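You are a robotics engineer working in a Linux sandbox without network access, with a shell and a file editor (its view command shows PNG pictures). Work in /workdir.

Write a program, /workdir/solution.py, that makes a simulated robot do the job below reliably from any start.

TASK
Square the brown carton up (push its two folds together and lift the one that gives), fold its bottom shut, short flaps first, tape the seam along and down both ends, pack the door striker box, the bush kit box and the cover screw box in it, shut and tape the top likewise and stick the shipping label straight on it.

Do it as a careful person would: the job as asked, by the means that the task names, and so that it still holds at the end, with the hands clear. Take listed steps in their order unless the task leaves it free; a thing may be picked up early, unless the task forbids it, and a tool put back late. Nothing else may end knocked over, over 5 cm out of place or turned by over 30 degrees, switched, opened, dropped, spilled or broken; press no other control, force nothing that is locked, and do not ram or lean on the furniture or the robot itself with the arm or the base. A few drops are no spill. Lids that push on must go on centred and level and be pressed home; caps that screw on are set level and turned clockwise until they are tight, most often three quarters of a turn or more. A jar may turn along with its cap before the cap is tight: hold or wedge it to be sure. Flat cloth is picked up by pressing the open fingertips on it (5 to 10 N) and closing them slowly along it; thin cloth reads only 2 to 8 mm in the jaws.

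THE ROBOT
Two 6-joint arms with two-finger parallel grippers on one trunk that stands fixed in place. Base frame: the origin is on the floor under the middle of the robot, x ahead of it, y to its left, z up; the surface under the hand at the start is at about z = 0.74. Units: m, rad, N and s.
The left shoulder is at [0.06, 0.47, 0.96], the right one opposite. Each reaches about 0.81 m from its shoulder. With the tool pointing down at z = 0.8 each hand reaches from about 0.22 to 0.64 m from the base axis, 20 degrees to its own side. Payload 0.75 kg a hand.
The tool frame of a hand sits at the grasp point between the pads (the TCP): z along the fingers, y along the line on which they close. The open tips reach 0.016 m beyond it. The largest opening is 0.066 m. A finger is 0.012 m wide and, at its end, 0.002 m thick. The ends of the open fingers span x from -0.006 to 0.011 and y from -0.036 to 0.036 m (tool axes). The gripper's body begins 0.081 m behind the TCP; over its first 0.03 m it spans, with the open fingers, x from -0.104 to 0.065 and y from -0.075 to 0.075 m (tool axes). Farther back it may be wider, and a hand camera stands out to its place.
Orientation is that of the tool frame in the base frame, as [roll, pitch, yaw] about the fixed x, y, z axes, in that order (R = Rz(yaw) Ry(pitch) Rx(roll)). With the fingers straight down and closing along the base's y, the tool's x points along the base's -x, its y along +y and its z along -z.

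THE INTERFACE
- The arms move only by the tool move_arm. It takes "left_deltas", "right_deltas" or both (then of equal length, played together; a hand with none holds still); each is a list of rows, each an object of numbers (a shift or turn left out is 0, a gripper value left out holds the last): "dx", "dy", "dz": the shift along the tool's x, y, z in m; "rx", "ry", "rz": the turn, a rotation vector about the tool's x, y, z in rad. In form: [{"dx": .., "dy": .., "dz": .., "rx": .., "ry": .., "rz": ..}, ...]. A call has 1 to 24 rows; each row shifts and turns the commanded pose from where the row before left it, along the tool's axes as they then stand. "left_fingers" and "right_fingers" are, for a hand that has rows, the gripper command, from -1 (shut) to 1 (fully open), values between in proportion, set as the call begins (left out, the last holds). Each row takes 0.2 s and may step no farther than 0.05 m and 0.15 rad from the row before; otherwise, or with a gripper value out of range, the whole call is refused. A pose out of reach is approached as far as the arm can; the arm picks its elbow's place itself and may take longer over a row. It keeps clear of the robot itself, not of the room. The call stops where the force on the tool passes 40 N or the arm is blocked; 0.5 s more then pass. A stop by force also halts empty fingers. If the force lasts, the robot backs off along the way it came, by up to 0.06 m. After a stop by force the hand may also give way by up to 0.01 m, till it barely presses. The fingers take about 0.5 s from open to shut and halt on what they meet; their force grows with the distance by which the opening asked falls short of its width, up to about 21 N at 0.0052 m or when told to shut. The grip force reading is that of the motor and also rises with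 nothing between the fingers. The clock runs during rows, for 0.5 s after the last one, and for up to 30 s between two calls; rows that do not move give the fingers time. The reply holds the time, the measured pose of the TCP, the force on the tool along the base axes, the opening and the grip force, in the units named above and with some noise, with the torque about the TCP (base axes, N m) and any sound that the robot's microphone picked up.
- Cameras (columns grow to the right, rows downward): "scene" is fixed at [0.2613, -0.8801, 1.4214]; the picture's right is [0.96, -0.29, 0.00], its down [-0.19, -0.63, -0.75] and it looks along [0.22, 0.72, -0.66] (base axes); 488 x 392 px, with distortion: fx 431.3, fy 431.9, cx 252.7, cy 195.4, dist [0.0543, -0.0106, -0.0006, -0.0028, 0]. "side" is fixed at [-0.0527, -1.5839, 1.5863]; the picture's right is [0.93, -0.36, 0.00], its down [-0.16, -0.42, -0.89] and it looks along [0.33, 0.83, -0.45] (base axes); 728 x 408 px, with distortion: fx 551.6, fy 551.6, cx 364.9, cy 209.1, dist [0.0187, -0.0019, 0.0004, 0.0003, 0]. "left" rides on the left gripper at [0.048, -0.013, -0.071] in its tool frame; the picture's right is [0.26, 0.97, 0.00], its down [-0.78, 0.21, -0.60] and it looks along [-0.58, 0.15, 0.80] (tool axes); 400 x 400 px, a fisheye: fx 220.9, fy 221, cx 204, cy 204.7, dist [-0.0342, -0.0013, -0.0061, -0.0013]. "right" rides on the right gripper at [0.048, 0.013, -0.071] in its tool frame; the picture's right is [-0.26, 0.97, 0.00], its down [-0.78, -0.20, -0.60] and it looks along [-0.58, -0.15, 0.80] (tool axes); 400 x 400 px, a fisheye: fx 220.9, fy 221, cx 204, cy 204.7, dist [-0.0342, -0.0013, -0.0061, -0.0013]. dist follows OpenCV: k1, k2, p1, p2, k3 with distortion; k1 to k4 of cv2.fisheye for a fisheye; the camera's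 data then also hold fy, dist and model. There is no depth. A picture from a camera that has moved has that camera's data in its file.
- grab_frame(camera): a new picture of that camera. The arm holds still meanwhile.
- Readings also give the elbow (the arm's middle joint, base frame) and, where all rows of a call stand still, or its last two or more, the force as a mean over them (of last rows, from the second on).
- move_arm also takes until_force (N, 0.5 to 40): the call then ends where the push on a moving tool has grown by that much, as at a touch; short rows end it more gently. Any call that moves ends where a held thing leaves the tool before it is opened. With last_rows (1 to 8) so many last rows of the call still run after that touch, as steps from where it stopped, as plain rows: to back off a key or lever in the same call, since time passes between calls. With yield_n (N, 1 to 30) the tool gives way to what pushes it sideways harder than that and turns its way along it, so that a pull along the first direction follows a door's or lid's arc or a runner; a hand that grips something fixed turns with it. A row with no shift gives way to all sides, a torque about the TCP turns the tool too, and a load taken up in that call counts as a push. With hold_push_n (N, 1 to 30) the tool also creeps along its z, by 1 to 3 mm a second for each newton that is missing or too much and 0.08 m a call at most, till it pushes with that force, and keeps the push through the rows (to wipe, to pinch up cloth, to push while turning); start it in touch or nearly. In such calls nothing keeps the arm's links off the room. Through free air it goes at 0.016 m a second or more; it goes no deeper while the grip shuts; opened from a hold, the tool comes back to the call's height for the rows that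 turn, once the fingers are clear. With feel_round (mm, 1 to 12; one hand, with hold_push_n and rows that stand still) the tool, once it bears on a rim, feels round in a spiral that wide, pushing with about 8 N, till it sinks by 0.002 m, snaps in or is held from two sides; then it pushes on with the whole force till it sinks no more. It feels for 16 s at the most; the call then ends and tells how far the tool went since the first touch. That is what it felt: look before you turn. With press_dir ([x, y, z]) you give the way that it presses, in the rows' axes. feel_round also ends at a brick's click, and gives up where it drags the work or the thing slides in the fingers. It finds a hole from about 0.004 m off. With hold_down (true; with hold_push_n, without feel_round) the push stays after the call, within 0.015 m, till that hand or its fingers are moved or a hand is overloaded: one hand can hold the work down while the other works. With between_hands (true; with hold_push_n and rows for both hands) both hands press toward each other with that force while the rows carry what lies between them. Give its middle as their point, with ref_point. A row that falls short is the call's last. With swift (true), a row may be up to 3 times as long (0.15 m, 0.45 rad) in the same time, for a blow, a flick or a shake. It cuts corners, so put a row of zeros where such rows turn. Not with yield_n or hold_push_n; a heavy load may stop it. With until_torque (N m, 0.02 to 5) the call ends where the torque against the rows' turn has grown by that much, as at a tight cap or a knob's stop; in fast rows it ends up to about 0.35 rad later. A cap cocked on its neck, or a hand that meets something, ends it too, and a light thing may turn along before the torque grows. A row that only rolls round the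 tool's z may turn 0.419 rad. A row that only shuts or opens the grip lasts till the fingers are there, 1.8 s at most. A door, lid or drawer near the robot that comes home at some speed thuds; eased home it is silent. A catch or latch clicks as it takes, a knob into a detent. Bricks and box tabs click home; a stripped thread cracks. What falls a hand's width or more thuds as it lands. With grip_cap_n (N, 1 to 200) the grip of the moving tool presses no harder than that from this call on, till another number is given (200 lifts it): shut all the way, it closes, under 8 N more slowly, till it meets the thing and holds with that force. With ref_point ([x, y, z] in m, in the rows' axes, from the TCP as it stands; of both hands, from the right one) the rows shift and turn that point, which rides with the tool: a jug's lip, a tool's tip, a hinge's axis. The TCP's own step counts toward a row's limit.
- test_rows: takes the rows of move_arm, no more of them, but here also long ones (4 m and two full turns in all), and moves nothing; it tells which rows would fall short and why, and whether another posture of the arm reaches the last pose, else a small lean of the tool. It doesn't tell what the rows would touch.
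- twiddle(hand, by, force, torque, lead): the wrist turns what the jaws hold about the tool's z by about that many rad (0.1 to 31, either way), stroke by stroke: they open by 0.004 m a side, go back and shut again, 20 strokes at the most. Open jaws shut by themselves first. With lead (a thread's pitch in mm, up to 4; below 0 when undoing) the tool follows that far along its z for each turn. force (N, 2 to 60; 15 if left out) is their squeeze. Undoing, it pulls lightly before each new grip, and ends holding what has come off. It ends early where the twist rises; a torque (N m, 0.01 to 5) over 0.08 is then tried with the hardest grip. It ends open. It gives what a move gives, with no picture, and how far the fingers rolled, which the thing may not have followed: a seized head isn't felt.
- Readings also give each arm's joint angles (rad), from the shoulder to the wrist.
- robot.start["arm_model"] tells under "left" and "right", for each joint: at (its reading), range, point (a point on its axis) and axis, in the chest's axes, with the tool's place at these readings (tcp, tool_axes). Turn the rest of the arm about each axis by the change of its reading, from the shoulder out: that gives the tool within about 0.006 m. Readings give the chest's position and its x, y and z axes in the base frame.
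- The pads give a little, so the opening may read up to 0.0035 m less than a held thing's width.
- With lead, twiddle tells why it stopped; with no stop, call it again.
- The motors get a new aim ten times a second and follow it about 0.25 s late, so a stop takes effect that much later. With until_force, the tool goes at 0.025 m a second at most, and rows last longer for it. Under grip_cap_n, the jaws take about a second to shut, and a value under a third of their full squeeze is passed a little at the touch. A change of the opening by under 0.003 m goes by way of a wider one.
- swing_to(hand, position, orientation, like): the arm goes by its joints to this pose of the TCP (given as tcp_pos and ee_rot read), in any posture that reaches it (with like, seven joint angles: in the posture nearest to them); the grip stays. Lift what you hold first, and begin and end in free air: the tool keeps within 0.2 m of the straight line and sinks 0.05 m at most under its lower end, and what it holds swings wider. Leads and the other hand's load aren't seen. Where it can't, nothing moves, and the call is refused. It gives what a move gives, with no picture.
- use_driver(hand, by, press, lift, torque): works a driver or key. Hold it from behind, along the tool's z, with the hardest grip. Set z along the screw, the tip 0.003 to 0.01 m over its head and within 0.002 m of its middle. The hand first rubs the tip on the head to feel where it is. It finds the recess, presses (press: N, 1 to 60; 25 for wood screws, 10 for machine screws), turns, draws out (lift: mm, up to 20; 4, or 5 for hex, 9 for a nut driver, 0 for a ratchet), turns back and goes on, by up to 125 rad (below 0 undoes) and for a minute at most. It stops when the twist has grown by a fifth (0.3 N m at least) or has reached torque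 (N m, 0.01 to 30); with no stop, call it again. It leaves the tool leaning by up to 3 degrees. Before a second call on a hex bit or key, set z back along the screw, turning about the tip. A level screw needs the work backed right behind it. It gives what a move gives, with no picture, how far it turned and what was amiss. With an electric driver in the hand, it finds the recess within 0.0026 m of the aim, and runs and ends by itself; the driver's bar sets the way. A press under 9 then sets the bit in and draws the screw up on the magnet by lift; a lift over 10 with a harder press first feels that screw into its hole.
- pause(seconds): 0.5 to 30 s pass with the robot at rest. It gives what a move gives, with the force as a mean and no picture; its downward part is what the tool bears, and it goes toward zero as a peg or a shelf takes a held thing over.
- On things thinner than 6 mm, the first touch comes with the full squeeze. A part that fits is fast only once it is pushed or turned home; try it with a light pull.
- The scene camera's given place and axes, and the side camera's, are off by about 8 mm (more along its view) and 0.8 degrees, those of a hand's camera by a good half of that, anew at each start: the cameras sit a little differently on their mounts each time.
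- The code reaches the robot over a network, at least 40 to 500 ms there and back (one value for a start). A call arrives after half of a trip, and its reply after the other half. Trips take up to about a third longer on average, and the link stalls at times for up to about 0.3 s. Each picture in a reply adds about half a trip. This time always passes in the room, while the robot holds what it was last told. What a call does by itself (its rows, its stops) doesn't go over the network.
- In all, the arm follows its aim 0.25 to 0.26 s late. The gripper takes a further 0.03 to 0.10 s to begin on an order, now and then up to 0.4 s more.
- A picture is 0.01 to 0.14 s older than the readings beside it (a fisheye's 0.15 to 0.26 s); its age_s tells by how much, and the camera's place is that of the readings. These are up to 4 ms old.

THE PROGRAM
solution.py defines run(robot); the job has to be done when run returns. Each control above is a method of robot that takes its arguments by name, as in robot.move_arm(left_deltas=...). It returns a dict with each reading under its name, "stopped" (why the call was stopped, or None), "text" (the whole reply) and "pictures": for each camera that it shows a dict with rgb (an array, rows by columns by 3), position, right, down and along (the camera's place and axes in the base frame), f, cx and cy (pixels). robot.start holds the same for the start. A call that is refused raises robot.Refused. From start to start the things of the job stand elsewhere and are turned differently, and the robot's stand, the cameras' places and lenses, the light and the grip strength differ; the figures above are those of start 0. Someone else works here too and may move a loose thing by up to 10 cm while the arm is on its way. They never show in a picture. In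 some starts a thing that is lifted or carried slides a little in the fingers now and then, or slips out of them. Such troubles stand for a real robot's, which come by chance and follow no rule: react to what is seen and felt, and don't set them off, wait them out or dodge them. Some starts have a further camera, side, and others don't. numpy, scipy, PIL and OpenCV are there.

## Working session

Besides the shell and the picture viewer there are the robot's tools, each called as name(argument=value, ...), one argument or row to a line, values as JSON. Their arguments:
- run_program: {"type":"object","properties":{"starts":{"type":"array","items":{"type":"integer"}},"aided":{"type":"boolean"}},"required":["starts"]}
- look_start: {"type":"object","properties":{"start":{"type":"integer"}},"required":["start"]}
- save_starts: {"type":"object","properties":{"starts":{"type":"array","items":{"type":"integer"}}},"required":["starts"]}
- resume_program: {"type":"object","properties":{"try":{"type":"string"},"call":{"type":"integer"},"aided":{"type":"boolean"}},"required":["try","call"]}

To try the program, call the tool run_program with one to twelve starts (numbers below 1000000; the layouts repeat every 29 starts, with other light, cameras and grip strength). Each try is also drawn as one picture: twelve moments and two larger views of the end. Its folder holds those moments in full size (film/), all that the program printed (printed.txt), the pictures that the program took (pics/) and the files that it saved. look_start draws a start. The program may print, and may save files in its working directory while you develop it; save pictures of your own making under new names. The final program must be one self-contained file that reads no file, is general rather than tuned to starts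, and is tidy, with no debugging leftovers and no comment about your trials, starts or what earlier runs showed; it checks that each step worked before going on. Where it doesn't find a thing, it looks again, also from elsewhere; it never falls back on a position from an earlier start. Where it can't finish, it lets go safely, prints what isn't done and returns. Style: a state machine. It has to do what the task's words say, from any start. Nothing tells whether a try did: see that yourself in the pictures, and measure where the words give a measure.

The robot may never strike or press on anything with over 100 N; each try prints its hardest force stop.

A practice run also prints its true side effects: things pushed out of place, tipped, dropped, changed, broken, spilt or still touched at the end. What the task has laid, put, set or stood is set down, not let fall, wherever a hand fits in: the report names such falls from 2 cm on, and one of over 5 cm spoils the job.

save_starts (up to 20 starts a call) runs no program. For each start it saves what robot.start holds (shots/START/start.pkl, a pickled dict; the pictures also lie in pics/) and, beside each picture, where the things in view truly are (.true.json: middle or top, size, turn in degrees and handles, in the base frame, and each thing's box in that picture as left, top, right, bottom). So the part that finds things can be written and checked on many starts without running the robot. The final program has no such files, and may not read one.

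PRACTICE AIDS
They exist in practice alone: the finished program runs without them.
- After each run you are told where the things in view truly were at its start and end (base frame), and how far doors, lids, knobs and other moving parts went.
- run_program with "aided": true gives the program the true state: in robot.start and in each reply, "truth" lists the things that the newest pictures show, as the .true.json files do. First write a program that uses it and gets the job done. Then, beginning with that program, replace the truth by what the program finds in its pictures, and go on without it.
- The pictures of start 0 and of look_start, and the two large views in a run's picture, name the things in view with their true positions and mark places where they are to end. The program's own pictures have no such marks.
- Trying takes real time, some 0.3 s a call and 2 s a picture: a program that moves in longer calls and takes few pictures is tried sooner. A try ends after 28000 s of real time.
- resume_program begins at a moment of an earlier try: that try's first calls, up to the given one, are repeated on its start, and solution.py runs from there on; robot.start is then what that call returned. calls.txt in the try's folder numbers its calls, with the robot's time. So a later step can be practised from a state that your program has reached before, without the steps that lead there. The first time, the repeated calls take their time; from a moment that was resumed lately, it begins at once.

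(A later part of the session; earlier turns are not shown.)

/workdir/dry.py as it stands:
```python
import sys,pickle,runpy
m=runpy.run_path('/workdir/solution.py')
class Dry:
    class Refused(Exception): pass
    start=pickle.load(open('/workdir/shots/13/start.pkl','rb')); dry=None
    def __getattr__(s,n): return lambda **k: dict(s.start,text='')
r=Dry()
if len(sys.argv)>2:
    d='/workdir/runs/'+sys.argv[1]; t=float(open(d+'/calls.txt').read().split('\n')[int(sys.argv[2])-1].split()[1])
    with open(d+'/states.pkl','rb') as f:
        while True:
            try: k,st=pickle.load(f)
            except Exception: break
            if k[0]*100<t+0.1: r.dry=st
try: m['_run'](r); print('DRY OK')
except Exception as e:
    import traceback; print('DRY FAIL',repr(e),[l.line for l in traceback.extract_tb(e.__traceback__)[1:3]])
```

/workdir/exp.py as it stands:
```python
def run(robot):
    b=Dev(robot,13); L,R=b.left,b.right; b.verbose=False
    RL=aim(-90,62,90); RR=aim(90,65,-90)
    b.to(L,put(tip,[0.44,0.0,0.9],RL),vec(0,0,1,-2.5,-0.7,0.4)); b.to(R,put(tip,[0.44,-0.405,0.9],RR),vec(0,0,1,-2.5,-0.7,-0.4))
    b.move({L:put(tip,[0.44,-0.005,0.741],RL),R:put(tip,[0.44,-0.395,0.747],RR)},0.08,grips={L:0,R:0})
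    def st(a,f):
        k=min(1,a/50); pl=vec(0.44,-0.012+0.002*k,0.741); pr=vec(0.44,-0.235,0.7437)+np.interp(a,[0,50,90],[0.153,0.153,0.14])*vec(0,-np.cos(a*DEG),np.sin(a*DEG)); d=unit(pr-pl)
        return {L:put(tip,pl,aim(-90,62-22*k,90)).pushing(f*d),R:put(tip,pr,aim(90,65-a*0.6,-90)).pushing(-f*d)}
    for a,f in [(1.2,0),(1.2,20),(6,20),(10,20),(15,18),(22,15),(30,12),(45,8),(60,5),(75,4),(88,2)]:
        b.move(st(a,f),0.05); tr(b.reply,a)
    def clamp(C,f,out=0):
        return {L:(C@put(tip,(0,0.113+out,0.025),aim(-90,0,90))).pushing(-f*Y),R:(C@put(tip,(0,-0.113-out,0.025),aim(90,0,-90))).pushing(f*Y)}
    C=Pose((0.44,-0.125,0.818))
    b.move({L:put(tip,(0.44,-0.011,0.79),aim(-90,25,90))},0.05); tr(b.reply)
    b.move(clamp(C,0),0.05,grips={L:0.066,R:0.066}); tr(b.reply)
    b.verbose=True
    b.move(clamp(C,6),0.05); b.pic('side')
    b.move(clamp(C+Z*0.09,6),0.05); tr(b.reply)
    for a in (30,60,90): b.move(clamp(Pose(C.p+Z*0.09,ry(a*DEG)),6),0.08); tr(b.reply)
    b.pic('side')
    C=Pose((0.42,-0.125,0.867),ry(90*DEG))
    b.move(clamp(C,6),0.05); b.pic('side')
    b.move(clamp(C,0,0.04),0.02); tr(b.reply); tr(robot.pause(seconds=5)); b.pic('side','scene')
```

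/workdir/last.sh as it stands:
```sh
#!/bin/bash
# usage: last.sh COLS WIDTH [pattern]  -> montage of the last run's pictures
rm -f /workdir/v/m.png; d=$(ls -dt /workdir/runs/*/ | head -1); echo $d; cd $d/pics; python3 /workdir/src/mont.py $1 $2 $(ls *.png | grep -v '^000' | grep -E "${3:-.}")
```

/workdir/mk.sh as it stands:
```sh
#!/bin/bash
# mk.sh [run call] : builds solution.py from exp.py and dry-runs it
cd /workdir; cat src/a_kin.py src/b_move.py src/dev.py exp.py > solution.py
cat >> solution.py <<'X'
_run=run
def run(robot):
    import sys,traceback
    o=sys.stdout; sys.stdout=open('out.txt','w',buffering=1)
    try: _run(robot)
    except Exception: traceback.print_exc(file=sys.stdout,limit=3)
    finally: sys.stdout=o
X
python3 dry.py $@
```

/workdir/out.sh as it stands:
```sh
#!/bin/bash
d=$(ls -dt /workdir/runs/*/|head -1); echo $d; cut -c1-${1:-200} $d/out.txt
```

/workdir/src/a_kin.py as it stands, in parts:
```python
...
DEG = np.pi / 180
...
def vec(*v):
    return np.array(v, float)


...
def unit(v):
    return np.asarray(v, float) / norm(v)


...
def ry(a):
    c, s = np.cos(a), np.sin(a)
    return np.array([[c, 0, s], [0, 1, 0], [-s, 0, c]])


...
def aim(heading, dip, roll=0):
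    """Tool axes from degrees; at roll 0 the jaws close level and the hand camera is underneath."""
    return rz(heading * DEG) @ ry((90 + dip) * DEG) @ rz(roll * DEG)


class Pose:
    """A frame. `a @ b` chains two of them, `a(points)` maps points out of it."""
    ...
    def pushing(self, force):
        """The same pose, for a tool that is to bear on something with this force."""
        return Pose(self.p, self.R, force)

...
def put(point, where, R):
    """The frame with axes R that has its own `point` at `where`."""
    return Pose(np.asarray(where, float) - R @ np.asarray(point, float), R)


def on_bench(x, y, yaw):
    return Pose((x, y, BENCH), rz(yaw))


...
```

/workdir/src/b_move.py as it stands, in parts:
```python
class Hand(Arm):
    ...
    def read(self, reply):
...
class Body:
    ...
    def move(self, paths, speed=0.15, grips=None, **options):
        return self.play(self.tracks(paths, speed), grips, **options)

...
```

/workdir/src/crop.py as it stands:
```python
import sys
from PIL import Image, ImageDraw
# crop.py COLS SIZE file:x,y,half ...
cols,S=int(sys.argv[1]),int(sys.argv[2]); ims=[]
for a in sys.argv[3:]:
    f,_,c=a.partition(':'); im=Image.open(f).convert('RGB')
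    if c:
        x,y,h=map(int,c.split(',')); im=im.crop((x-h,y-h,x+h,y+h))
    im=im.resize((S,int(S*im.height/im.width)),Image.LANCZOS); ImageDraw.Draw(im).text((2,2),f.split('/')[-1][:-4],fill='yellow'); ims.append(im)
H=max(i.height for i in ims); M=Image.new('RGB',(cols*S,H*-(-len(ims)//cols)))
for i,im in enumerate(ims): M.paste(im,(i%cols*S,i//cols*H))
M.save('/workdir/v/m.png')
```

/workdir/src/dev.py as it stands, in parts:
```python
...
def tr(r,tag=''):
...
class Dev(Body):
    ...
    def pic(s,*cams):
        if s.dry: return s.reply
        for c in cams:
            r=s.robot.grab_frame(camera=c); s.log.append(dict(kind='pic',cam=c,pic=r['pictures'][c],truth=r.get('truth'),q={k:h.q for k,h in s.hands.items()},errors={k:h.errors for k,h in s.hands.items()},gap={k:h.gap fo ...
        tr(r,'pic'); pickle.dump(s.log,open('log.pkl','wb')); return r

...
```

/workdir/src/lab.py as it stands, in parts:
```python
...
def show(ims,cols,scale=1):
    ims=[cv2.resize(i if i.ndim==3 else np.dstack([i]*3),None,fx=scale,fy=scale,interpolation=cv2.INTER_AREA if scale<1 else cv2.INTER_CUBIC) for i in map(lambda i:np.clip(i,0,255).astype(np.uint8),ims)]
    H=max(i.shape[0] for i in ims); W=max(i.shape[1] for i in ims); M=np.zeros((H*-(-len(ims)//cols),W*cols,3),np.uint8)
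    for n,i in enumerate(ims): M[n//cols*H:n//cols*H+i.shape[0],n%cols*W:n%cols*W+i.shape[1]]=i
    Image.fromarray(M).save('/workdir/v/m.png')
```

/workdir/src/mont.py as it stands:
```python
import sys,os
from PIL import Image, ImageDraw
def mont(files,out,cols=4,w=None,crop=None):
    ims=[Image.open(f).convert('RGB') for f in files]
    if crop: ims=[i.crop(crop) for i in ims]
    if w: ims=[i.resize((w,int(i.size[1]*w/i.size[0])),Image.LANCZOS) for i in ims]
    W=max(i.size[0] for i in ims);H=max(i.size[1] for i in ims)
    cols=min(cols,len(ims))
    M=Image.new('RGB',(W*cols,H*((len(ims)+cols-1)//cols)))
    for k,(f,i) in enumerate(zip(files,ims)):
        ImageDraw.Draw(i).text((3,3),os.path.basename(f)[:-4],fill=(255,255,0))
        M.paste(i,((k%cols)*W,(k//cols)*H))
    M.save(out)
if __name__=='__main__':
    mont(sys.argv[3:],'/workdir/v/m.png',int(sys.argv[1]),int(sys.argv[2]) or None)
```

run_program(
  starts=[13],
  aided=true,
)

```text
start 13: the program ran to its end; ended at 46 s after 29 calls; force stops 2, the hardest at 50 N; side effects: sp carton is still touched; sp carton left is still touched; sp carton back top is still touched; sp carton does not stay where it was left; picture: runs/022_start13/film.png
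truly, at the start (base frame, m): brown carton middle [0.44, -0.125, 0.742], turned -90.0 degrees; door striker box middle [0.323, 0.072, 0.761], turned -169.0 degrees; brown carton inside top [0.395, -0.125, 0.818], turned -90.0 degrees; bush kit box middle [0.507, 0.082, 0.758], turned -10.0 degrees; cover screw box middle [0.472, 0.201, 0.755], turned -42.0 degrees; shipping label middle [0.588, 0.13, 0.815], turned -90.0 degrees; brown carton left bottom flap middle [0.355, -0.09, 0.748], turned to 0.0 degrees (shut 90.0, open 0.0); brown carton front bottom flap middle [0.351, -0.125, 0.742], turned to 0.0 degrees (shut 90.0, open 0.0); brown carton left wall middle [0.44, -0.09, 0.748], turned to 2.0 degrees (shut 90.0, open 0.0); brown carton back bottom flap middle [0.351, -0.275, 0.751], turned to 0.0 degrees (shut 90.0, open 0.0); brown carton back wall middle [0.44, -0.275, 0.751], turned to 178.0 degrees (shut 90.0, open 0.0); brown carton right bottom flap middle [0.355, -0.31, 0.744], turned to -0.0 degrees (shut 90.0, open 0.0); brown carton left top flap middle [0.525, -0.09, 0.748], turned to 0.0 degrees (shut 90.0, open 0.0); brown carton right wall middle [0.44, -0.31, 0.744], turned to 2.0 degrees (shut 90.0, open 0.0); brown carton front top flap middle [0.529, -0.125, 0.742], turned to 0.0 degrees (shut 90.0, open 0.0); brown carton back top flap middle [0.529, -0.275, 0.751], turned to 0.0 degrees (shut 90.0, open 0.0)
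truly, at the end (base frame, m): brown carton middle [0.413, -0.064, 0.835], turned -114.0 degrees; door striker box middle [0.323, 0.072, 0.761], turned -169.0 degrees; brown carton inside top [0.394, -0.094, 0.916], turned -114.0 degrees; bush kit box middle [0.511, 0.082, 0.758], turned -10.0 degrees; cover screw box middle [0.472, 0.201, 0.755], turned -42.0 degrees; shipping label middle [0.588, 0.13, 0.815], turned -90.0 degrees; brown carton left wall middle [0.467, -0.025, 0.933], turned to 74.2 degrees (shut 90.0, open 0.0); brown carton right top flap middle [0.46, -0.228, 0.807], turned to 1.4 degrees (shut 90.0, open 0.0); brown carton right wall middle [0.384, -0.212, 0.842], turned to 74.2 degrees (shut 90.0, open 0.0); brown carton left bottom flap middle [0.391, -0.009, 0.968], turned to 0.0 degrees (shut 90.0, open 0.0); brown carton left top flap middle [0.542, -0.041, 0.898], turned to 0.0 degrees (shut 90.0, open 0.0); brown carton back top flap middle [0.517, -0.19, 0.903], turned to 0.1 degrees (shut 90.0, open 0.0); brown carton back wall middle [0.438, -0.173, 0.94], turned to 105.8 degrees (shut 90.0, open 0.0); brown carton front bottom flap middle [0.334, -0.047, 0.872], turned to 0.1 degrees (shut 90.0, open 0.0); brown carton front top flap middle [0.492, -0.081, 0.799], turned to 1.6 degrees (shut 90.0, open 0.0); brown carton right bottom flap middle [0.308, -0.196, 0.877], turned to -0.0 degrees (shut 90.0, open 0.0)
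truly, parts that move: brown carton left bottom flap turns from 90 (shut) to 0 (open) degrees: 0 at the start, 0 to 0 on the way, 0 at the end; brown carton front bottom flap turns from 90 (shut) to 0 (open) degrees: 0 at the start, 0 to 0.1 on the way, 0.1 at the end; brown carton left wall turns from 90 (shut) to 0 (open) degrees: 2 at the start, 2 to 109.7 on the way, 74.2 at the end; brown carton back bottom flap turns from 90 (shut) to 0 (open) degrees: 0 at the start, 0 to 0 on the way, 0 at the end; brown carton back wall turns from 90 (shut) to 0 (open) degrees: 178 at the start, 70.3 to 178 on the way, 105.8 at the end; brown carton right bottom flap turns from 90 (shut) to 0 (open) degrees: -0 at the start, -0 to -0 on the way, -0 at the end; brown carton left top flap turns from 90 (shut) to 0 (open) degrees: 0 at the start, 0 to 0 on the way, 0 at the end; brown carton right wall turns from 90 (shut) to 0 (open) degrees: 2 at the start, 2 to 109.7 on the way, 74.2 at the end
```

```bash
cd /workdir; ./out.sh | sed 's/gun.*//'; ./last.sh 3 500
```

```text
/workdir/runs/022_start13/
   T 1.2 carton [0.44, -0.125, 0.742] y-90 t0 lw=2 rw=2 
   T 1.2 carton [0.438, -0.125, 0.742] y-90 t0 lw=2 rw=2 
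   T 6 carton [0.438, -0.125, 0.742] y-90 t0 lw=6.3 rw=6.3 
   T 10 carton [0.438, -0.125, 0.742] y-90 t0 lw=10.5 rw=10.5 
   T 15 carton [0.438, -0.124, 0.742] y-90 t0 lw=14.9 rw=14.9 
   T 22 carton [0.438, -0.125, 0.742] y-90 t0 lw=22.6 rw=22.6 
   T 30 carton [0.438, -0.125, 0.742] y-90 t0 lw=31.3 rw=31.3
   T 45 carton [0.437, -0.126, 0.743] y-89 t1 lw=46.8 rw=46.8
   T 60 carton [0.439, -0.123, 0.742] y-90 t0 lw=59 rw=59
   T 75 carton [0.44, -0.122, 0.742] y-90 t0 lw=73.4 rw=73.4
   T 88 carton [0.44, -0.121, 0.742] y-90 t0 lw=87.6 rw=87.6
   T  carton [0.44, -0.122, 0.754] y-89 t6 lw=93.9 rw=93.9
l 25.9 r26 [0.44  0.004 0.843] e [  5.   3. -34.] [21. -1.  0.] F [-3.  2.  8.] g64.0 ['stopped in row 3 (right hand): the force on the tool passed its limit at 50 N (the readings are from after the s
r 25.9 r26 [ 0.44  -0.254  0.843] e [ 7.  4. 77.] [-5. -3.  0.] F [ 3. -1. -1.] g41.7 ['stopped in row 3 (right hand): the force on the tool passed its limit at 50 N (the readings are from after the s
   T  carton [0.445, -0.13, 0.776] y-89 t18 lw=108.1 rw=108.1
l 28.1 r28 [0.44  0.004 0.843] e [ 3.  1. -9.] [ 6. -1.  0.] F [ 1. -0. -2.] g65.5 ['stopped in row 8 (right hand): the force on the tool passed its limit at 41 N (the readings are from after the stop
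r 28.1 r28 [ 0.44  -0.254  0.843] e [12.  8. 73.] [ 4. -6. -0.] F [ 1. -1.  2.] g38.6 ['stopped in row 8 (right hand): the force on the tool passed its limit at 41 N (the readings are from after the s
   T pic carton [0.451, -0.126, 0.775] y-89 t18 lw=109.5 rw=109.5
l 30.9 r32 [0.44  0.004 0.933] e [-8. -8. 15.] [-1. -1. -1.] F [ 4. -3. -4.] g65.5 
r 30.9 r32 [ 0.44  -0.254  0.933] e [-3.  5.  4.] [-0. -1.  0.] F [ 4. -1. -3.] g36.7 
   T  carton [0.438, -0.081, 0.861] y-87 t46 lw=106.9 rw=106.9
l 32.5 r34 [0.452 0.004 0.93 ] e [-10.  -9.  19.] [-1. -2. -1.] F [-5.  4.  0.] g65.9 
r 32.5 r34 [ 0.452 -0.254  0.93 ] e [-3.  5.  4.] [-0. -1.  1.] F [-4. -1.  2.] g36.7 
   T  carton [0.41, -0.082, 0.867] y-110 t53 lw=107.4 rw=107.4
l 34.1 r35 [0.462 0.004 0.92 ] e [-1. -4. 27.] [-2. -3. -0.] F [-4.  7.  5.] g65.9 
r 34.1 r35 [ 0.462 -0.254  0.92 ] e [-3.  4.  5.] [-0. -1.  1.] F [-4. -3.  3.] g36.7 
   T  carton [0.42, -0.076, 0.871] y-118 t55 lw=105.7 rtf=1.2 rw=105.7
l 35.7 r36 [0.465 0.004 0.908] e [11.  3. 34.] [-3. -4.  1.] F [-2.  8.  7.] g65.9 
r 35.7 r36 [ 0.465 -0.254  0.908] e [1. 0. 9.] [ 0. -1. -0.] F [-3. -5.  4.] g36.7 
   T  carton [0.427, -0.075, 0.874] y-124 t56 ftf=4.7 lw=103.9 rtf=1.3 rw=103.9
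   T pic carton [0.427, -0.074, 0.874] y-124 t56 ftf=4.7 lw=103.8 rtf=1.3 rw=103.8
l 37.5 r38 [0.445 0.004 0.867] e [21.  9. 35.] [-3. -2.  2.] F [ 3. 11.  8.] g65.9 
r 37.5 r38 [ 0.445 -0.254  0.867] e [13. -7. 25.] [ 2. -3. -2.] F [  4. -10.  16.] g37.1 
   T pic carton [0.416, -0.078, 0.855] y-122 t46 ftf=5.6 lw=99.9 rtf=1.5 rw=99.8
l 40.2 r41 [0.445 0.044 0.867] e [-1. -4. 15.] [-1. -1. -0.] F [ 4. -3. -4.] g65.5 
r 40.2 r41 [ 0.445 -0.294  0.867] e [ 1. -1.  5.] [-0. -1. -0.] F [-1.  1.  2.] g36.7 
   T  carton [0.411, -0.064, 0.836] y-114 t36 ftf=1.6 lw=74.2 rtf=1.4 rw=74.2
   T  carton [0.413, -0.064, 0.835] y-114 t35 ftf=1.6 lw=74.2 rtf=1.4 rw=74.2
   T pic carton [0.413, -0.064, 0.835] y-114 t35 ftf=1.6 lw=74.2 rtf=1.4 rw=74.2
/workdir/runs/022_start13/
```

View /workdir/v/m.png

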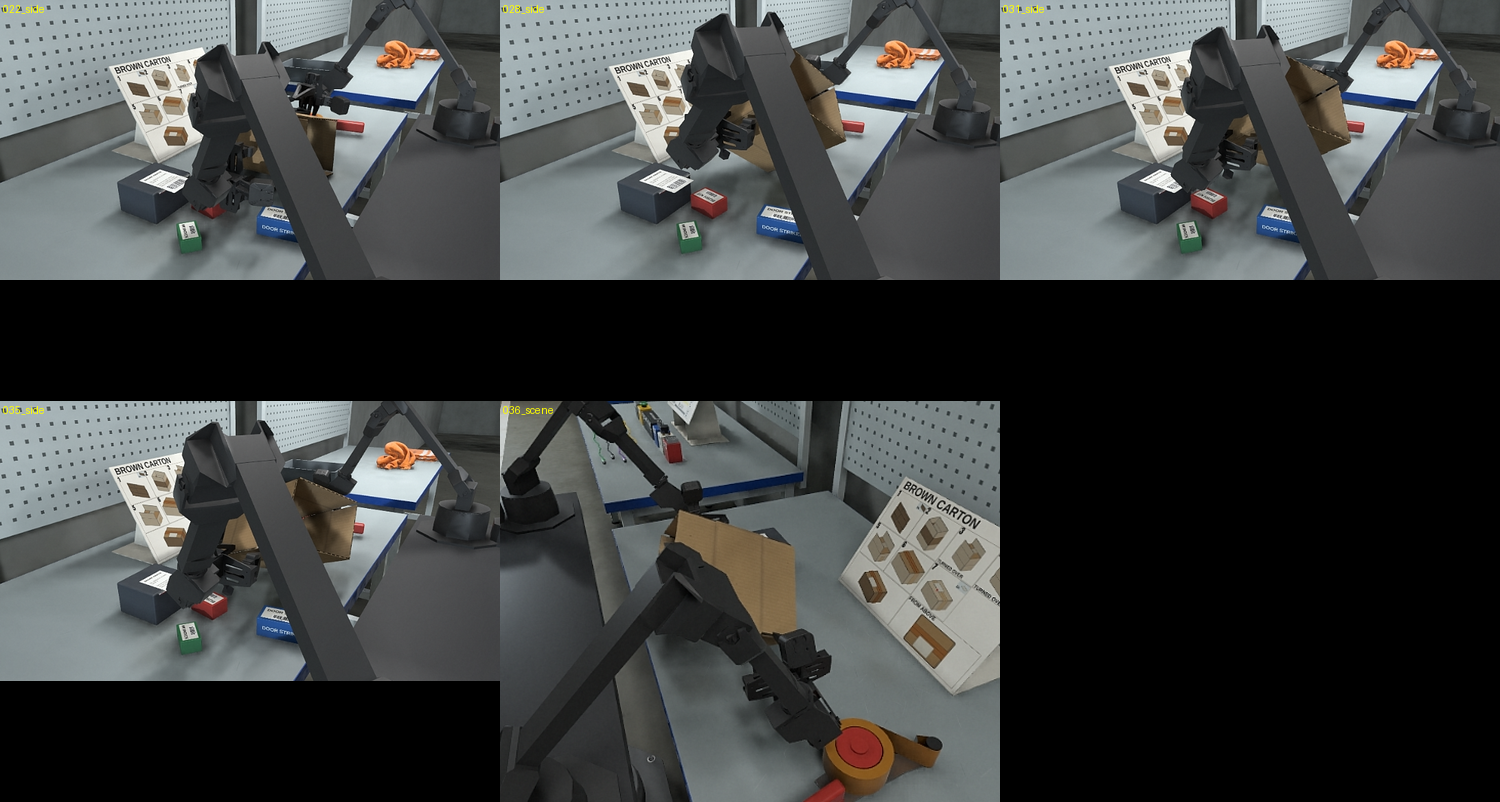

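```bash
cd /workdir; grep -m1 "stopped in row" runs/022_start13/out.txt | cut -c90-700; python3 - <<'E'
exec(open('/workdir/src/lab.py').read())
with open('runs/022_start13/states.pkl','rb') as f:
    for i in range(18):
        k,st=pickle.load(f)
        if i>11: print(i+1,k[0]*100,st['right']['q'].round(2),st['right']['force'],st['left']['q'].round(2))
E
cd runs/022_start13/pics; python3 /workdir/src/crop.py 2 500 022_side.png:440,150,110 036_scene.png:270,250,130
```

```text
topped in row 3 (right hand): the force on the tool passed its limit at 50 N (the readings are from after the stop); the commanded pose is now the measured one']
13 21.8 [-0.03  0.49  2.   -1.76 -1.34 -0.88] [-0.9 -4.8  8.9] [ 0.69  0.91  1.45 -1.72 -0.68 -0.49]
14 23.2 [ 0.04  0.56  1.99 -1.61 -1.41 -0.97] [-5.3 -3.  12.9] [ 0.69  0.91  1.45 -1.71 -0.68 -0.5 ]
15 24.800000000000004 [ 0.04  0.56  1.99 -1.61 -1.41 -0.97] [-5.2 -2.  12.2] [ 0.64  0.87  1.55 -1.37 -0.86 -0.81]
16 25.900000000000002 [ 0.05  0.56  1.97 -1.55 -1.49 -1.  ] [ 2.6 -1.1 -0.9] [ 0.62  0.86  1.55 -1.31 -0.92 -0.87]
17 28.1 [ 0.05  0.67  1.93 -1.46 -1.62 -1.13] [ 1.3 -1.2  2.5] [ 0.61  0.91  1.56 -1.09 -1.16 -1.05]
18 30.9 [ 0.05  0.55  2.   -1.51 -1.57 -0.98] [ 3.7 -0.7 -3.4] [ 0.63  0.69  1.63 -1.07 -1.18 -0.92]
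```

View /workdir/v/m.png

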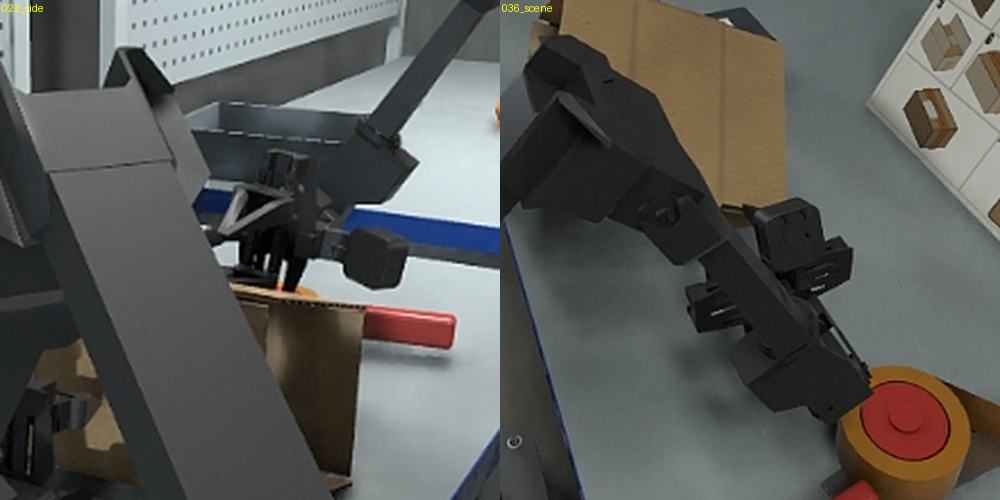

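```bash
cd /workdir; python3 - <<'E'
s=open('exp.py').read().split('\n')
s=s[:2]+s[5:]
s='\n'.join(s).replace("[(1.2,0),(1.2,20),(6,20),(10,20),(15,18),(22,15),(30,12),(45,8),(60,5),(75,4),(88,2)]","[(45,8),(60,4),(75,2),(90,0)]").replace("65-a*0.6","47-(a-30)*0.15").replace("0.153,0.14]","0.153,0.153]")
s=s.replace("    b.move({L:put(tip,(0.44,-0.011,0.79),aim(-90,25,90))},0.05); tr(b.reply)","""    b.move({R:put(tip,(0.44,-0.242,0.878),aim(90,30,-90))},0.05); tr(b.reply); print(R.force)
    b.move({L:[L.aim+Y*0.008,put(tip,(0.44,-0.004,0.79),aim(-90,25,90))]},0.05); tr(b.reply)""").replace("b.move(clamp(C,0),0.05,g","b.move(clamp(C,0,0.006),0.05,g")
open('exp.py','w').write(s)
E
./mk.sh 022_start13 10|tail -1
```

```text
DRY OK
```

resume_program(
  try="022_start13",
  call=10,
  aided=true,
)

```text
start 13: the program ran to its end; ended at 47 s after 20 calls; force stops 2, the hardest at 48 N; side effects: none; picture: runs/023_start13/film.png
truly, at the start (base frame, m): brown carton middle [0.44, -0.125, 0.742], turned -90.0 degrees; door striker box middle [0.323, 0.072, 0.761], turned -169.0 degrees; brown carton inside top [0.395, -0.125, 0.818], turned -90.0 degrees; bush kit box middle [0.507, 0.082, 0.758], turned -10.0 degrees; cover screw box middle [0.472, 0.201, 0.755], turned -42.0 degrees; shipping label middle [0.588, 0.13, 0.815], turned -90.0 degrees; brown carton left bottom flap middle [0.355, -0.09, 0.748], turned to 0.0 degrees (shut 90.0, open 0.0); brown carton front bottom flap middle [0.351, -0.125, 0.742], turned to 0.0 degrees (shut 90.0, open 0.0); brown carton left wall middle [0.44, -0.09, 0.748], turned to 2.0 degrees (shut 90.0, open 0.0); brown carton back bottom flap middle [0.351, -0.275, 0.751], turned to 0.0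 degrees (shut 90.0, open 0.0); brown carton back wall middle [0.44, -0.275, 0.751], turned to 178.0 degrees (shut 90.0, open 0.0); brown carton right bottom flap middle [0.355, -0.31, 0.744], turned to -0.0 degrees (shut 90.0, open 0.0); brown carton left top flap middle [0.525, -0.09, 0.748], turned to 0.0 degrees (shut 90.0, open 0.0); brown carton right wall middle [0.44, -0.31, 0.744], turned to 2.0 degrees (shut 90.0, open 0.0); brown carton front top flap middle [0.529, -0.125, 0.742], turned to 0.0 degrees (shut 90.0, open 0.0); brown carton back top flap middle [0.529, -0.275, 0.751], turned to 0.0 degrees (shut 90.0, open 0.0)
truly, at the end (base frame, m): brown carton middle [0.438, -0.067, 0.742], turned -86.0 degrees; door striker box middle [0.323, 0.072, 0.761], turned -169.0 degrees; brown carton inside top [0.393, -0.07, 0.818], turned -86.0 degrees; bush kit box middle [0.51, 0.081, 0.758], turned -9.0 degrees; cover screw box middle [0.472, 0.201, 0.755], turned -42.0 degrees; shipping label middle [0.588, 0.13, 0.815], turned -90.0 degrees; brown carton right wall middle [0.449, -0.235, 0.791], turned to 40.1 degrees (shut 90.0, open 0.0); brown carton left wall middle [0.435, -0.013, 0.793], turned to 40.1 degrees (shut 90.0, open 0.0); brown carton back wall middle [0.445, -0.182, 0.842], turned to 139.9 degrees (shut 90.0, open 0.0); brown carton right bottom flap middle [0.364, -0.241, 0.79], turned to -0.0 degrees (shut 90.0, open 0.0); brown carton left top flap middle [0.519, -0.008, 0.793], turned to 0.1 degrees (shut 90.0, open 0.0); brown carton right top flap middle [0.533, -0.23, 0.79], turned to -0.0 degrees (shut 90.0, open 0.0); brown carton back bottom flap middle [0.357, -0.187, 0.842], turned to 0.1 degrees (shut 90.0, open 0.0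); brown carton left bottom flap middle [0.35, -0.019, 0.793], turned to 0.1 degrees (shut 90.0, open 0.0); brown carton back top flap middle [0.534, -0.176, 0.842], turned to 0.1 degrees (shut 90.0, open 0.0); brown carton front bottom flap middle [0.349, -0.073, 0.742], turned to 0.4 degrees (shut 90.0, open 0.0)
truly, parts that move: brown carton left bottom flap turns from 90 (shut) to 0 (open) degrees: 0 at the start, 0 to 0.1 on the way, 0.1 at the end; brown carton front bottom flap turns from 90 (shut) to 0 (open) degrees: 0 at the start, 0 to 0.5 on the way, 0.4 at the end; brown carton left wall turns from 90 (shut) to 0 (open) degrees: 2 at the start, 2 to 117 on the way, 40.1 at the end; brown carton back bottom flap turns from 90 (shut) to 0 (open) degrees: 0 at the start, 0 to 0.1 on the way, 0.1 at the end; brown carton back wall turns from 90 (shut) to 0 (open) degrees: 178 at the start, 63 to 178 on the way, 139.9 at the end; brown carton right bottom flap turns from 90 (shut) to 0 (open) degrees: -0 at the start, -0 to -0 on the way, -0 at the end; brown carton left top flap turns from 90 (shut) to 0 (open) degrees: 0 at the start, 0 to 0.1 on the way, 0.1 at the end; brown carton right wall turns from 90 (shut) to 0 (open) degrees: 2 at the start, 2 to 117 on the way, 40.1 at the end
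```

```bash
cd /workdir; ./out.sh | sed 's/gun.*//'; ./last.sh 3 400 'scene'
```

```text
/workdir/runs/023_start13/
resumed from /workdir/runs/022_start13/states.pkl
   T 45 carton [0.437, -0.126, 0.743] y-89 t1 lw=46.8 rw=46.8
   T 60 carton [0.439, -0.123, 0.744] y-90 t0 lw=58.1 rw=58.1
   T 75 carton [0.44, -0.121, 0.743] y-90 t1 lw=72.1 rw=72.1
   T 90 carton [0.442, -0.119, 0.742] y-90 t0 lw=86.3 rw=86.3
   T  carton [0.442, -0.119, 0.742] y-90 t0 lw=87.1 rw=87.1
[-1.9 -2.2 17.8]
   T  carton [0.442, -0.119, 0.742] y-90 t0 lw=86.9 rw=86.9
l 27.2 r9 [0.44  0.01  0.843] e [  4.   9. -49.] [25.  1.  1.] F [-1.  2.  2.] g65.9 ['stopped in row 2 (right hand): the force on the tool passed its limit at 48 N (the readings are from after the st
r 27.2 r9 [ 0.44  -0.26   0.843] e [10.  4. 73.] [-23.  -2.  -2.] F [ 3. -3. -1.] g31.6 ['stopped in row 2 (right hand): the force on the tool passed its limit at 48 N (the readings are from after the
   T  carton [0.449, -0.113, 0.742] y-90 t0 lw=80.8 rw=80.8
l 29.5 r11 [0.44  0.004 0.843] e [8. 3. 1.] [ 3. -1.  1.] F [ 2. -1. -3.] g65.5 ['stopped in row 8 (right hand): the force on the tool passed its limit at 41 N (the readings are from after the stop); 
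r 29.5 r11 [ 0.44  -0.254  0.843] e [13. 12. 68.] [ 3. -7.  0.] F [ 2. -1.  2.] g27.7 ['stopped in row 8 (right hand): the force on the tool passed its limit at 41 N (the readings are from after the s
   T pic lw=110.1 rw=110.1
l 32.1 r14 [0.44  0.004 0.933] e [-7. -7. 14.] [-0. -1. -1.] F [ 5. -2. -4.] g65.5 
r 32.1 r14 [ 0.44  -0.254  0.933] e [-4.  7.  4.] [-0. -1.  1.] F [ 4. -1. -4.] g26.1 
   T  lw=115.9 rw=115.9
l 33.7 r15 [0.452 0.004 0.93 ] e [-10. -10.  17.] [-1. -1. -1.] F [-4.  4.  1.] g65.5 
r 33.7 r15 [ 0.452 -0.254  0.93 ] e [-3.  8.  4.] [-1. -1.  1.] F [-4. -1.  2.] g26.1 
   T  lw=117 rw=117
l 35.3 r17 [0.462 0.004 0.92 ] e [-12. -11.  19.] [-1. -2. -2.] F [-5.  3.  3.] g65.5 
r 35.3 r17 [ 0.462 -0.254  0.92 ] e [-5.  8.  4.] [-1. -1.  1.] F [-5.  0.  2.] g26.1 
   T  lw=81.8 rw=81.8
l 37.0 r18 [0.465 0.004 0.908] e [-12. -13.  21.] [-1. -2. -2.] F [-5.  3.  2.] g65.5 ['heard: thud']
r 37.0 r18 [ 0.465 -0.254  0.908] e [-5.  8.  5.] [-1. -1.  1.] F [-2. -1.  2.] g26.1 ['heard: thud']
   T  lw=62.3 rw=62.3
   T pic carton [0.426, -0.108, 0.742] y-76 t0 lw=62.3 rw=62.3
l 38.7 r20 [0.445 0.004 0.867] e [-10. -12.  20.] [-1. -1. -2.] F [0. 0. 1.] g65.5 
r 38.7 r20 [ 0.445 -0.254  0.867] e [-3.  7.  7.] [-0. -1.  1.] F [ 1. -1.  3.] g26.1 
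   T pic carton [0.437, -0.067, 0.742] y-86 t0 lw=40.4 rw=40.4
l 41.5 r23 [0.445 0.044 0.867] e [-2. -5. 15.] [-0. -1. -0.] F [ 4. -3. -3.] g65.5 
r 41.5 r23 [ 0.445 -0.294  0.867] e [-0.  1.  4.] [-1. -1.  0.] F [-4.  1.  1.] g26.1 
   T  carton [0.438, -0.067, 0.742] y-86 t0 lw=40.1 rw=40.1
   T  carton [0.438, -0.067, 0.742] y-86 t0 lw=40.1 rw=40.1
   T pic carton [0.438, -0.067, 0.742] y-86 t0 lw=40.1
/workdir/runs/023_start13/
```

```bash
cd /workdir
python3 - <<'E'
exec(open('/workdir/src/lab.py').read())
ims=[];A={}
for s in range(29):
    T={}
    for f in glob.glob(f'shots/{s}/pics/*.true.json'):
        j=json.load(open(f)); 
        for t in (j if isinstance(j,list) else j.get('things',[])): T[t['name']]=t
    A[s]=T
    im=np.full((150,260,3),255,np.uint8); px=lambda p:(np.stack([(0.5-p[...,1])*200,(0.9-p[...,0])*200],-1)).round().astype(np.int32)
    def rect(c,yaw,u0,u1,v,col): cv2.fillPoly(im,[px(on_bench(c[0],c[1],yaw*DEG)([[u0,-v,0],[u1,-v,0],[u1,v,0],[u0,v,0]]))],col)
    for x in(0.24,0.4,0.6): cv2.line(im,tuple(px(vec(x,0.5))),tuple(px(vec(x,-0.8))),(200,200,200))
    for y in(-0.6,-0.4,-0.2,0,0.2): cv2.line(im,tuple(px(vec(0.15,y))),tuple(px(vec(0.9,y))),(200,200,200) if y else (120,120,120))
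    t=T['brown carton']; rect(t['centre'],t['yaw'],-.11,.26,.126,(200,150,80))
    for n,c in(('door striker box',(0,0,255)),('bush kit box',(255,0,0)),('cover screw box',(0,160,0))):
        if n in T: t=T[n]; rect(t['centre'],t['yaw'],-t['size'][0]/2,t['size'][0]/2,t['size'][1]/2,c)
    if 'shipping label' in T:
        t=T['shipping label']; rect(t['centre'],t['yaw']+90,-.026,.092,.06,(60,60,60)); rect(t['centre'],t['yaw']+90,-.05,.05,.032,(200,200,255))
    cv2.putText(im,str(s),(2,14),0,0.5,(0,0,0)); cv2.rectangle(im,(0,0),(259,149),(0,0,0)); ims.append(im)
pickle.dump(A,open('truth.pkl','wb')); show(ims,6)
E
```

```text
Traceback (most recent call last):
  File "<stdin>", line 13, in <module>
KeyError: 'brown carton'
```

View /workdir/v/m.png

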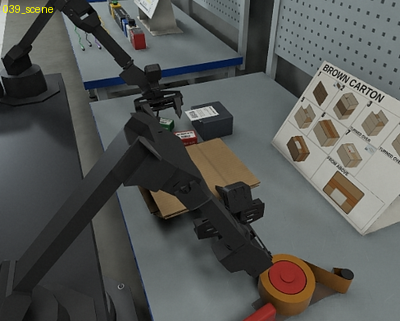

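```bash
cd /workdir; cat > src/plotlay.py <<'E'
exec(open('/workdir/src/lab.py').read())
ims=[];A={}
for s in range(29):
    T={t['name']:t for t in pickle.load(open(f'shots/{s}/start.pkl','rb')).get('truth') or []}
    for f in glob.glob(f'shots/{s}/**/*.true.json',recursive=True):
        j=json.load(open(f))
        if isinstance(j,dict): j=[v for v in j.values() if isinstance(v,list)][0]
        for t in j: T[t['name']]=t
    A[s]=T
    im=np.full((150,260,3),255,np.uint8); px=lambda p:(np.stack([(0.5-p[...,1])*200,(0.9-p[...,0])*200],-1)).round().astype(np.int32)
    def rect(c,yaw,u0,u1,v,col): cv2.fillPoly(im,[px(on_bench(c[0],c[1],yaw*DEG)([[u0,-v,0],[u1,-v,0],[u1,v,0],[u0,v,0]]))],col)
    for x in(0.24,0.4,0.6): cv2.line(im,tuple(px(vec(x,0.5)).tolist()),tuple(px(vec(x,-0.8)).tolist()),(200,200,200))
    for y in(-0.6,-0.4,-0.2,0,0.2): cv2.line(im,tuple(px(vec(0.15,y)).tolist()),tuple(px(vec(0.9,y)).tolist()),(200,200,200) if y else (120,120,120))
    if 'brown carton' not in T:
        print(s,'no carton',len(T))
        if 'brown carton left wall' in T and 'brown carton back wall' in T:
            a,b=vec(*T['brown carton left wall']['centre']),vec(*T['brown carton back wall']['centre']); d=unit(b-a); T['brown carton']=dict(centre=a+d*0.035,yaw=np.arctan2(d[1],d[0])/DEG)
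    if 'brown carton' in T: t=T['brown carton']; rect(t['centre'],t['yaw'],-.11,.26,.126,(200,150,80)); rect(t['centre'],t['yaw'],.24,.26,.126,(120,80,40))
    for n,c in(('door striker box',(0,0,255)),('bush kit box',(255,0,0)),('cover screw box',(0,160,0))):
        if n in T: t=T[n]; rect(t['centre'],t['yaw'],-t['size'][0]/2,t['size'][0]/2,t['size'][1]/2,c)
    if 'shipping label' in T:
        t=T['shipping label']; rect(t['centre'],t['yaw']+90,-.026,.092,.06,(60,60,60)); rect(t['centre'],t['yaw']+90,-.05,.05,.032,(200,200,255))
    cv2.putText(im,str(s),(2,14),0,0.5,(0,0,0)); cv2.rectangle(im,(0,0),(259,149),(0,0,0)); ims.append(im)
pickle.dump(A,open('truth.pkl','wb')); show(ims,6)
E
python3 src/plotlay.py
```

```text
1 no carton 16
7 no carton 16
12 no carton 16
14 no carton 16
22 no carton 16
23 no carton 15
```

View /workdir/v/m.png

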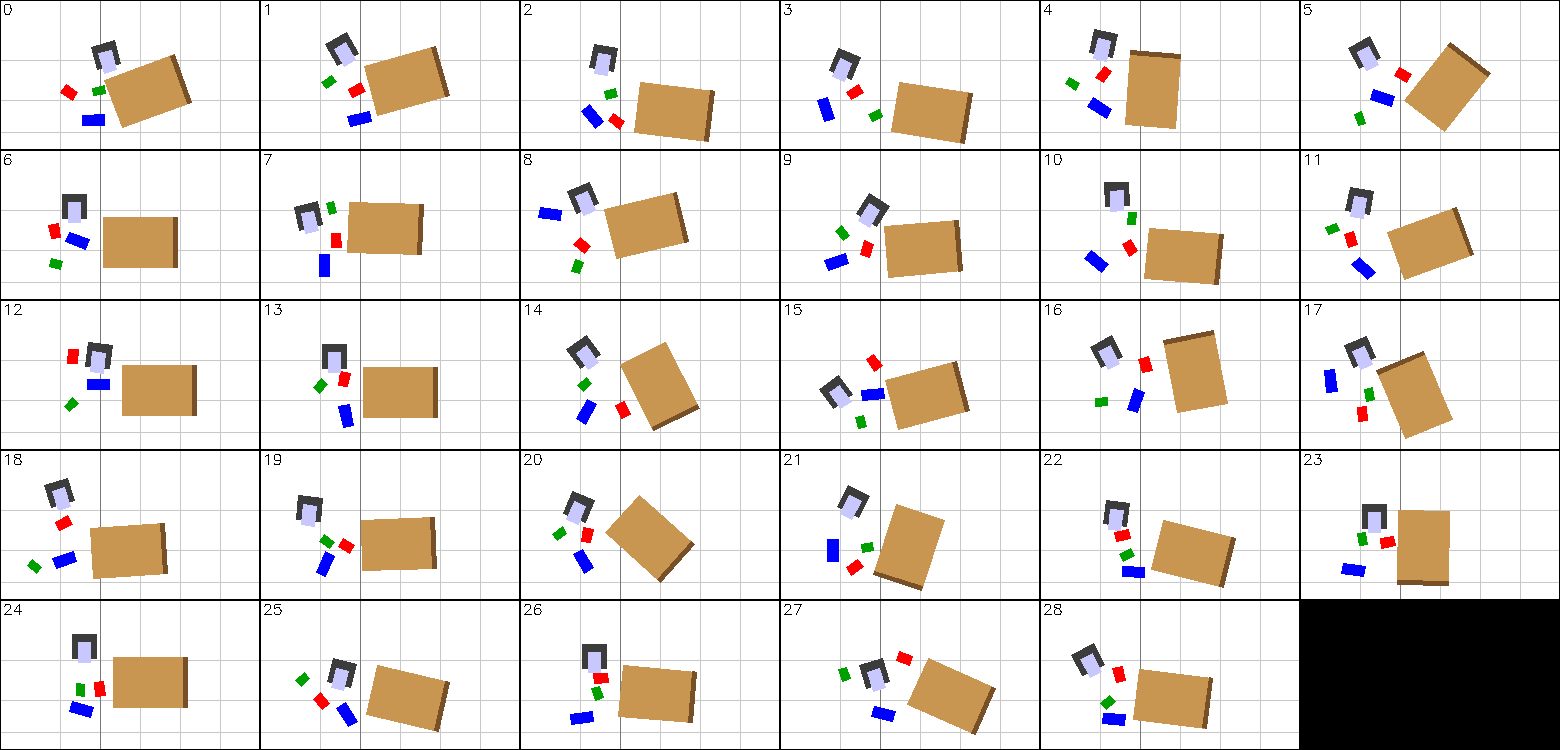

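```bash
cd /workdir; cat > exp.py <<'E'
def run(robot):
    b=Dev(robot,13); L,R=b.left,b.right; b.verbose=False
    print(robot.test_rows(right_deltas=[dict(dx=0.0)])['text'])
    def st(a,f,dip,r=0.153,pt=tip,out=0):
        k=min(1,a/50); pl=vec(0.44,-0.012+0.002*k,0.741); pr=vec(0.44,-0.235,0.7437)+r*vec(0,-np.cos(a*DEG),np.sin(a*DEG))+out*vec(0,-np.sin(a*DEG),-np.cos(a*DEG)); d=unit(pr-pl)
        return {L:put(tip,pl,aim(-90,62-22*k,90)).pushing(f*d),R:put(pt,pr,aim(90,dip,-90)).pushing(-f*d)}
    c=vec(0,-0.0125,-0.007)
    for arg in [(36,10,47),(36,0,47,0.165),(36,0,50,0.162,c),(38,6,50,0.156,c),(50,6,48,0.156,c),(65,5,45,0.156,c),(78,4,30,0.131,tip,0.004),(91,2,15,0.131,tip,0.004)]:
        b.move(st(*arg),0.05); tr(b.reply,arg[0])
    def clamp(C,f,out=0):
        return {L:(C@put(tip,(0,0.113+out,0.025),aim(-90,0,90))).pushing(-f*Y),R:(C@put(tip,(0,-0.113-out,0.025),aim(90,0,-90))).pushing(f*Y)}
    C=Pose((0.44,-0.125,0.818))
    b.move({L:[L.aim.pushing((0,0,0))+Y*0.008,clamp(C,0,0.01)[L]]},0.05); tr(b.reply)
    b.move({L:clamp(C,0)[L]},0.02,grips={L:0.066}); tr(b.reply)
    for g in (0.0,0.022,0.044,0.066): b.move({R:clamp(C,0)[R]+Z*max(0,0.022-g/2)},0.05,grips={R:g}); tr(b.reply,g)
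    b.verbose=True
    b.move(clamp(C,6),0.05); tr(b.reply)
    b.move(clamp(C+Z*0.09,6),0.05); tr(b.reply); b.verbose=False
    for a in (30,60,90): b.move(clamp(Pose(C.p+Z*0.09,ry(a*DEG)),6),0.08); tr(b.reply)
    b.pic('side')
    C=Pose((0.37,-0.15,0.867),ry(90*DEG)); b.move(clamp(C+Z*0.02,6),0.05); b.verbose=True
    b.move(clamp(C,6),0.05); b.pic('side'); b.verbose=False
    b.move(clamp(C,0,0.05),0.02); tr(b.reply); tr(robot.pause(seconds=5)); b.pic('side','scene')
E
./mk.sh 022_start13 10|tail -1
```

```text
DRY OK
```

resume_program(
  try="022_start13",
  call=10,
  aided=true,
)

```text
start 13: the program ran to its end; ended at 57 s after 28 calls; force stops 0; side effects: none; picture: runs/024_start13/film.png
truly, at the start (base frame, m): brown carton middle [0.44, -0.125, 0.742], turned -90.0 degrees; door striker box middle [0.323, 0.072, 0.761], turned -169.0 degrees; brown carton inside top [0.395, -0.125, 0.818], turned -90.0 degrees; bush kit box middle [0.507, 0.082, 0.758], turned -10.0 degrees; cover screw box middle [0.472, 0.201, 0.755], turned -42.0 degrees; shipping label middle [0.588, 0.13, 0.815], turned -90.0 degrees; brown carton left bottom flap middle [0.355, -0.09, 0.748], turned to 0.0 degrees (shut 90.0, open 0.0); brown carton front bottom flap middle [0.351, -0.125, 0.742], turned to 0.0 degrees (shut 90.0, open 0.0); brown carton left wall middle [0.44, -0.09, 0.748], turned to 2.0 degrees (shut 90.0, open 0.0); brown carton back bottom flap middle [0.351, -0.275, 0.751], turned to 0.0 degrees (shut 90.0, open 0.0); brown carton back wall middle [0.44, -0.275, 0.751], turned to 178.0 degrees (shut 90.0, open 0.0); brown carton right bottom flap middle [0.355, -0.31, 0.744], turned to -0.0 degrees (shut 90.0, open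 0.0); brown carton left top flap middle [0.525, -0.09, 0.748], turned to 0.0 degrees (shut 90.0, open 0.0); brown carton right wall middle [0.44, -0.31, 0.744], turned to 2.0 degrees (shut 90.0, open 0.0); brown carton front top flap middle [0.529, -0.125, 0.742], turned to 0.0 degrees (shut 90.0, open 0.0); brown carton back top flap middle [0.529, -0.275, 0.751], turned to 0.0 degrees (shut 90.0, open 0.0)
truly, at the end (base frame, m): brown carton middle [0.437, -0.129, 0.742], turned -89.0 degrees; door striker box middle [0.323, 0.072, 0.761], turned -169.0 degrees; brown carton inside top [0.393, -0.13, 0.818], turned -89.0 degrees; bush kit box middle [0.507, 0.082, 0.758], turned -10.0 degrees; cover screw box middle [0.472, 0.201, 0.755], turned -42.0 degrees; shipping label middle [0.588, 0.13, 0.815], turned -90.0 degrees; brown carton back bottom flap middle [0.351, -0.279, 0.765], turned to 0.0 degrees (shut 90.0, open 0.0); brown carton right bottom flap middle [0.356, -0.315, 0.751], turned to -0.1 degrees (shut 90.0, open 0.0); brown carton back wall middle [0.44, -0.278, 0.765], turned to 172.7 degrees (shut 90.0, open 0.0); brown carton left wall middle [0.437, -0.093, 0.755], turned to 7.3 degrees (shut 90.0, open 0.0); brown carton left bottom flap middle [0.352, -0.094, 0.755], turned to 0.0 degrees (shut 90.0, open 0.0); brown carton right top flap middle [0.525, -0.312, 0.751], turned to -0.0 degrees (shut 90.0, open 0.0); brown carton back top flap middle [0.529, -0.276, 0.765], turned to 0.0 degrees (shut 90.0, open 0.0); brown carton front bottom flap middle [0.348, -0.13, 0.742], turned to 0.1 degrees (shut 90.0, open 0.0); brown carton left top flap middle [0.522, -0.092, 0.755], turned to 0.0 degrees (shut 90.0, open 0.0); red tape gun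 middle [0.484, -0.516, 0.769], turned 10.0 degrees
truly, parts that move: brown carton left bottom flap turns from 90 (shut) to 0 (open) degrees: 0 at the start, 0 to 0 on the way, 0 at the end; brown carton front bottom flap turns from 90 (shut) to 0 (open) degrees: 0 at the start, 0 to 0.1 on the way, 0.1 at the end; brown carton left wall turns from 90 (shut) to 0 (open) degrees: 2 at the start, 2 to 37.8 on the way, 7.3 at the end; brown carton back bottom flap turns from 90 (shut) to 0 (open) degrees: 0 at the start, 0 to 0 on the way, 0 at the end; brown carton back wall turns from 90 (shut) to 0 (open) degrees: 178 at the start, 142.2 to 178 on the way, 172.7 at the end; brown carton right bottom flap turns from 90 (shut) to 0 (open) degrees: -0 at the start, -0.1 to -0 on the way, -0.1 at the end; brown carton left top flap turns from 90 (shut) to 0 (open) degrees: 0 at the start, 0 to 0 on the way, 0 at the end; brown carton right wall turns from 90 (shut) to 0 (open) degrees: 2 at the start, 2 to 37.8 on the way, 7.3 at the end
```

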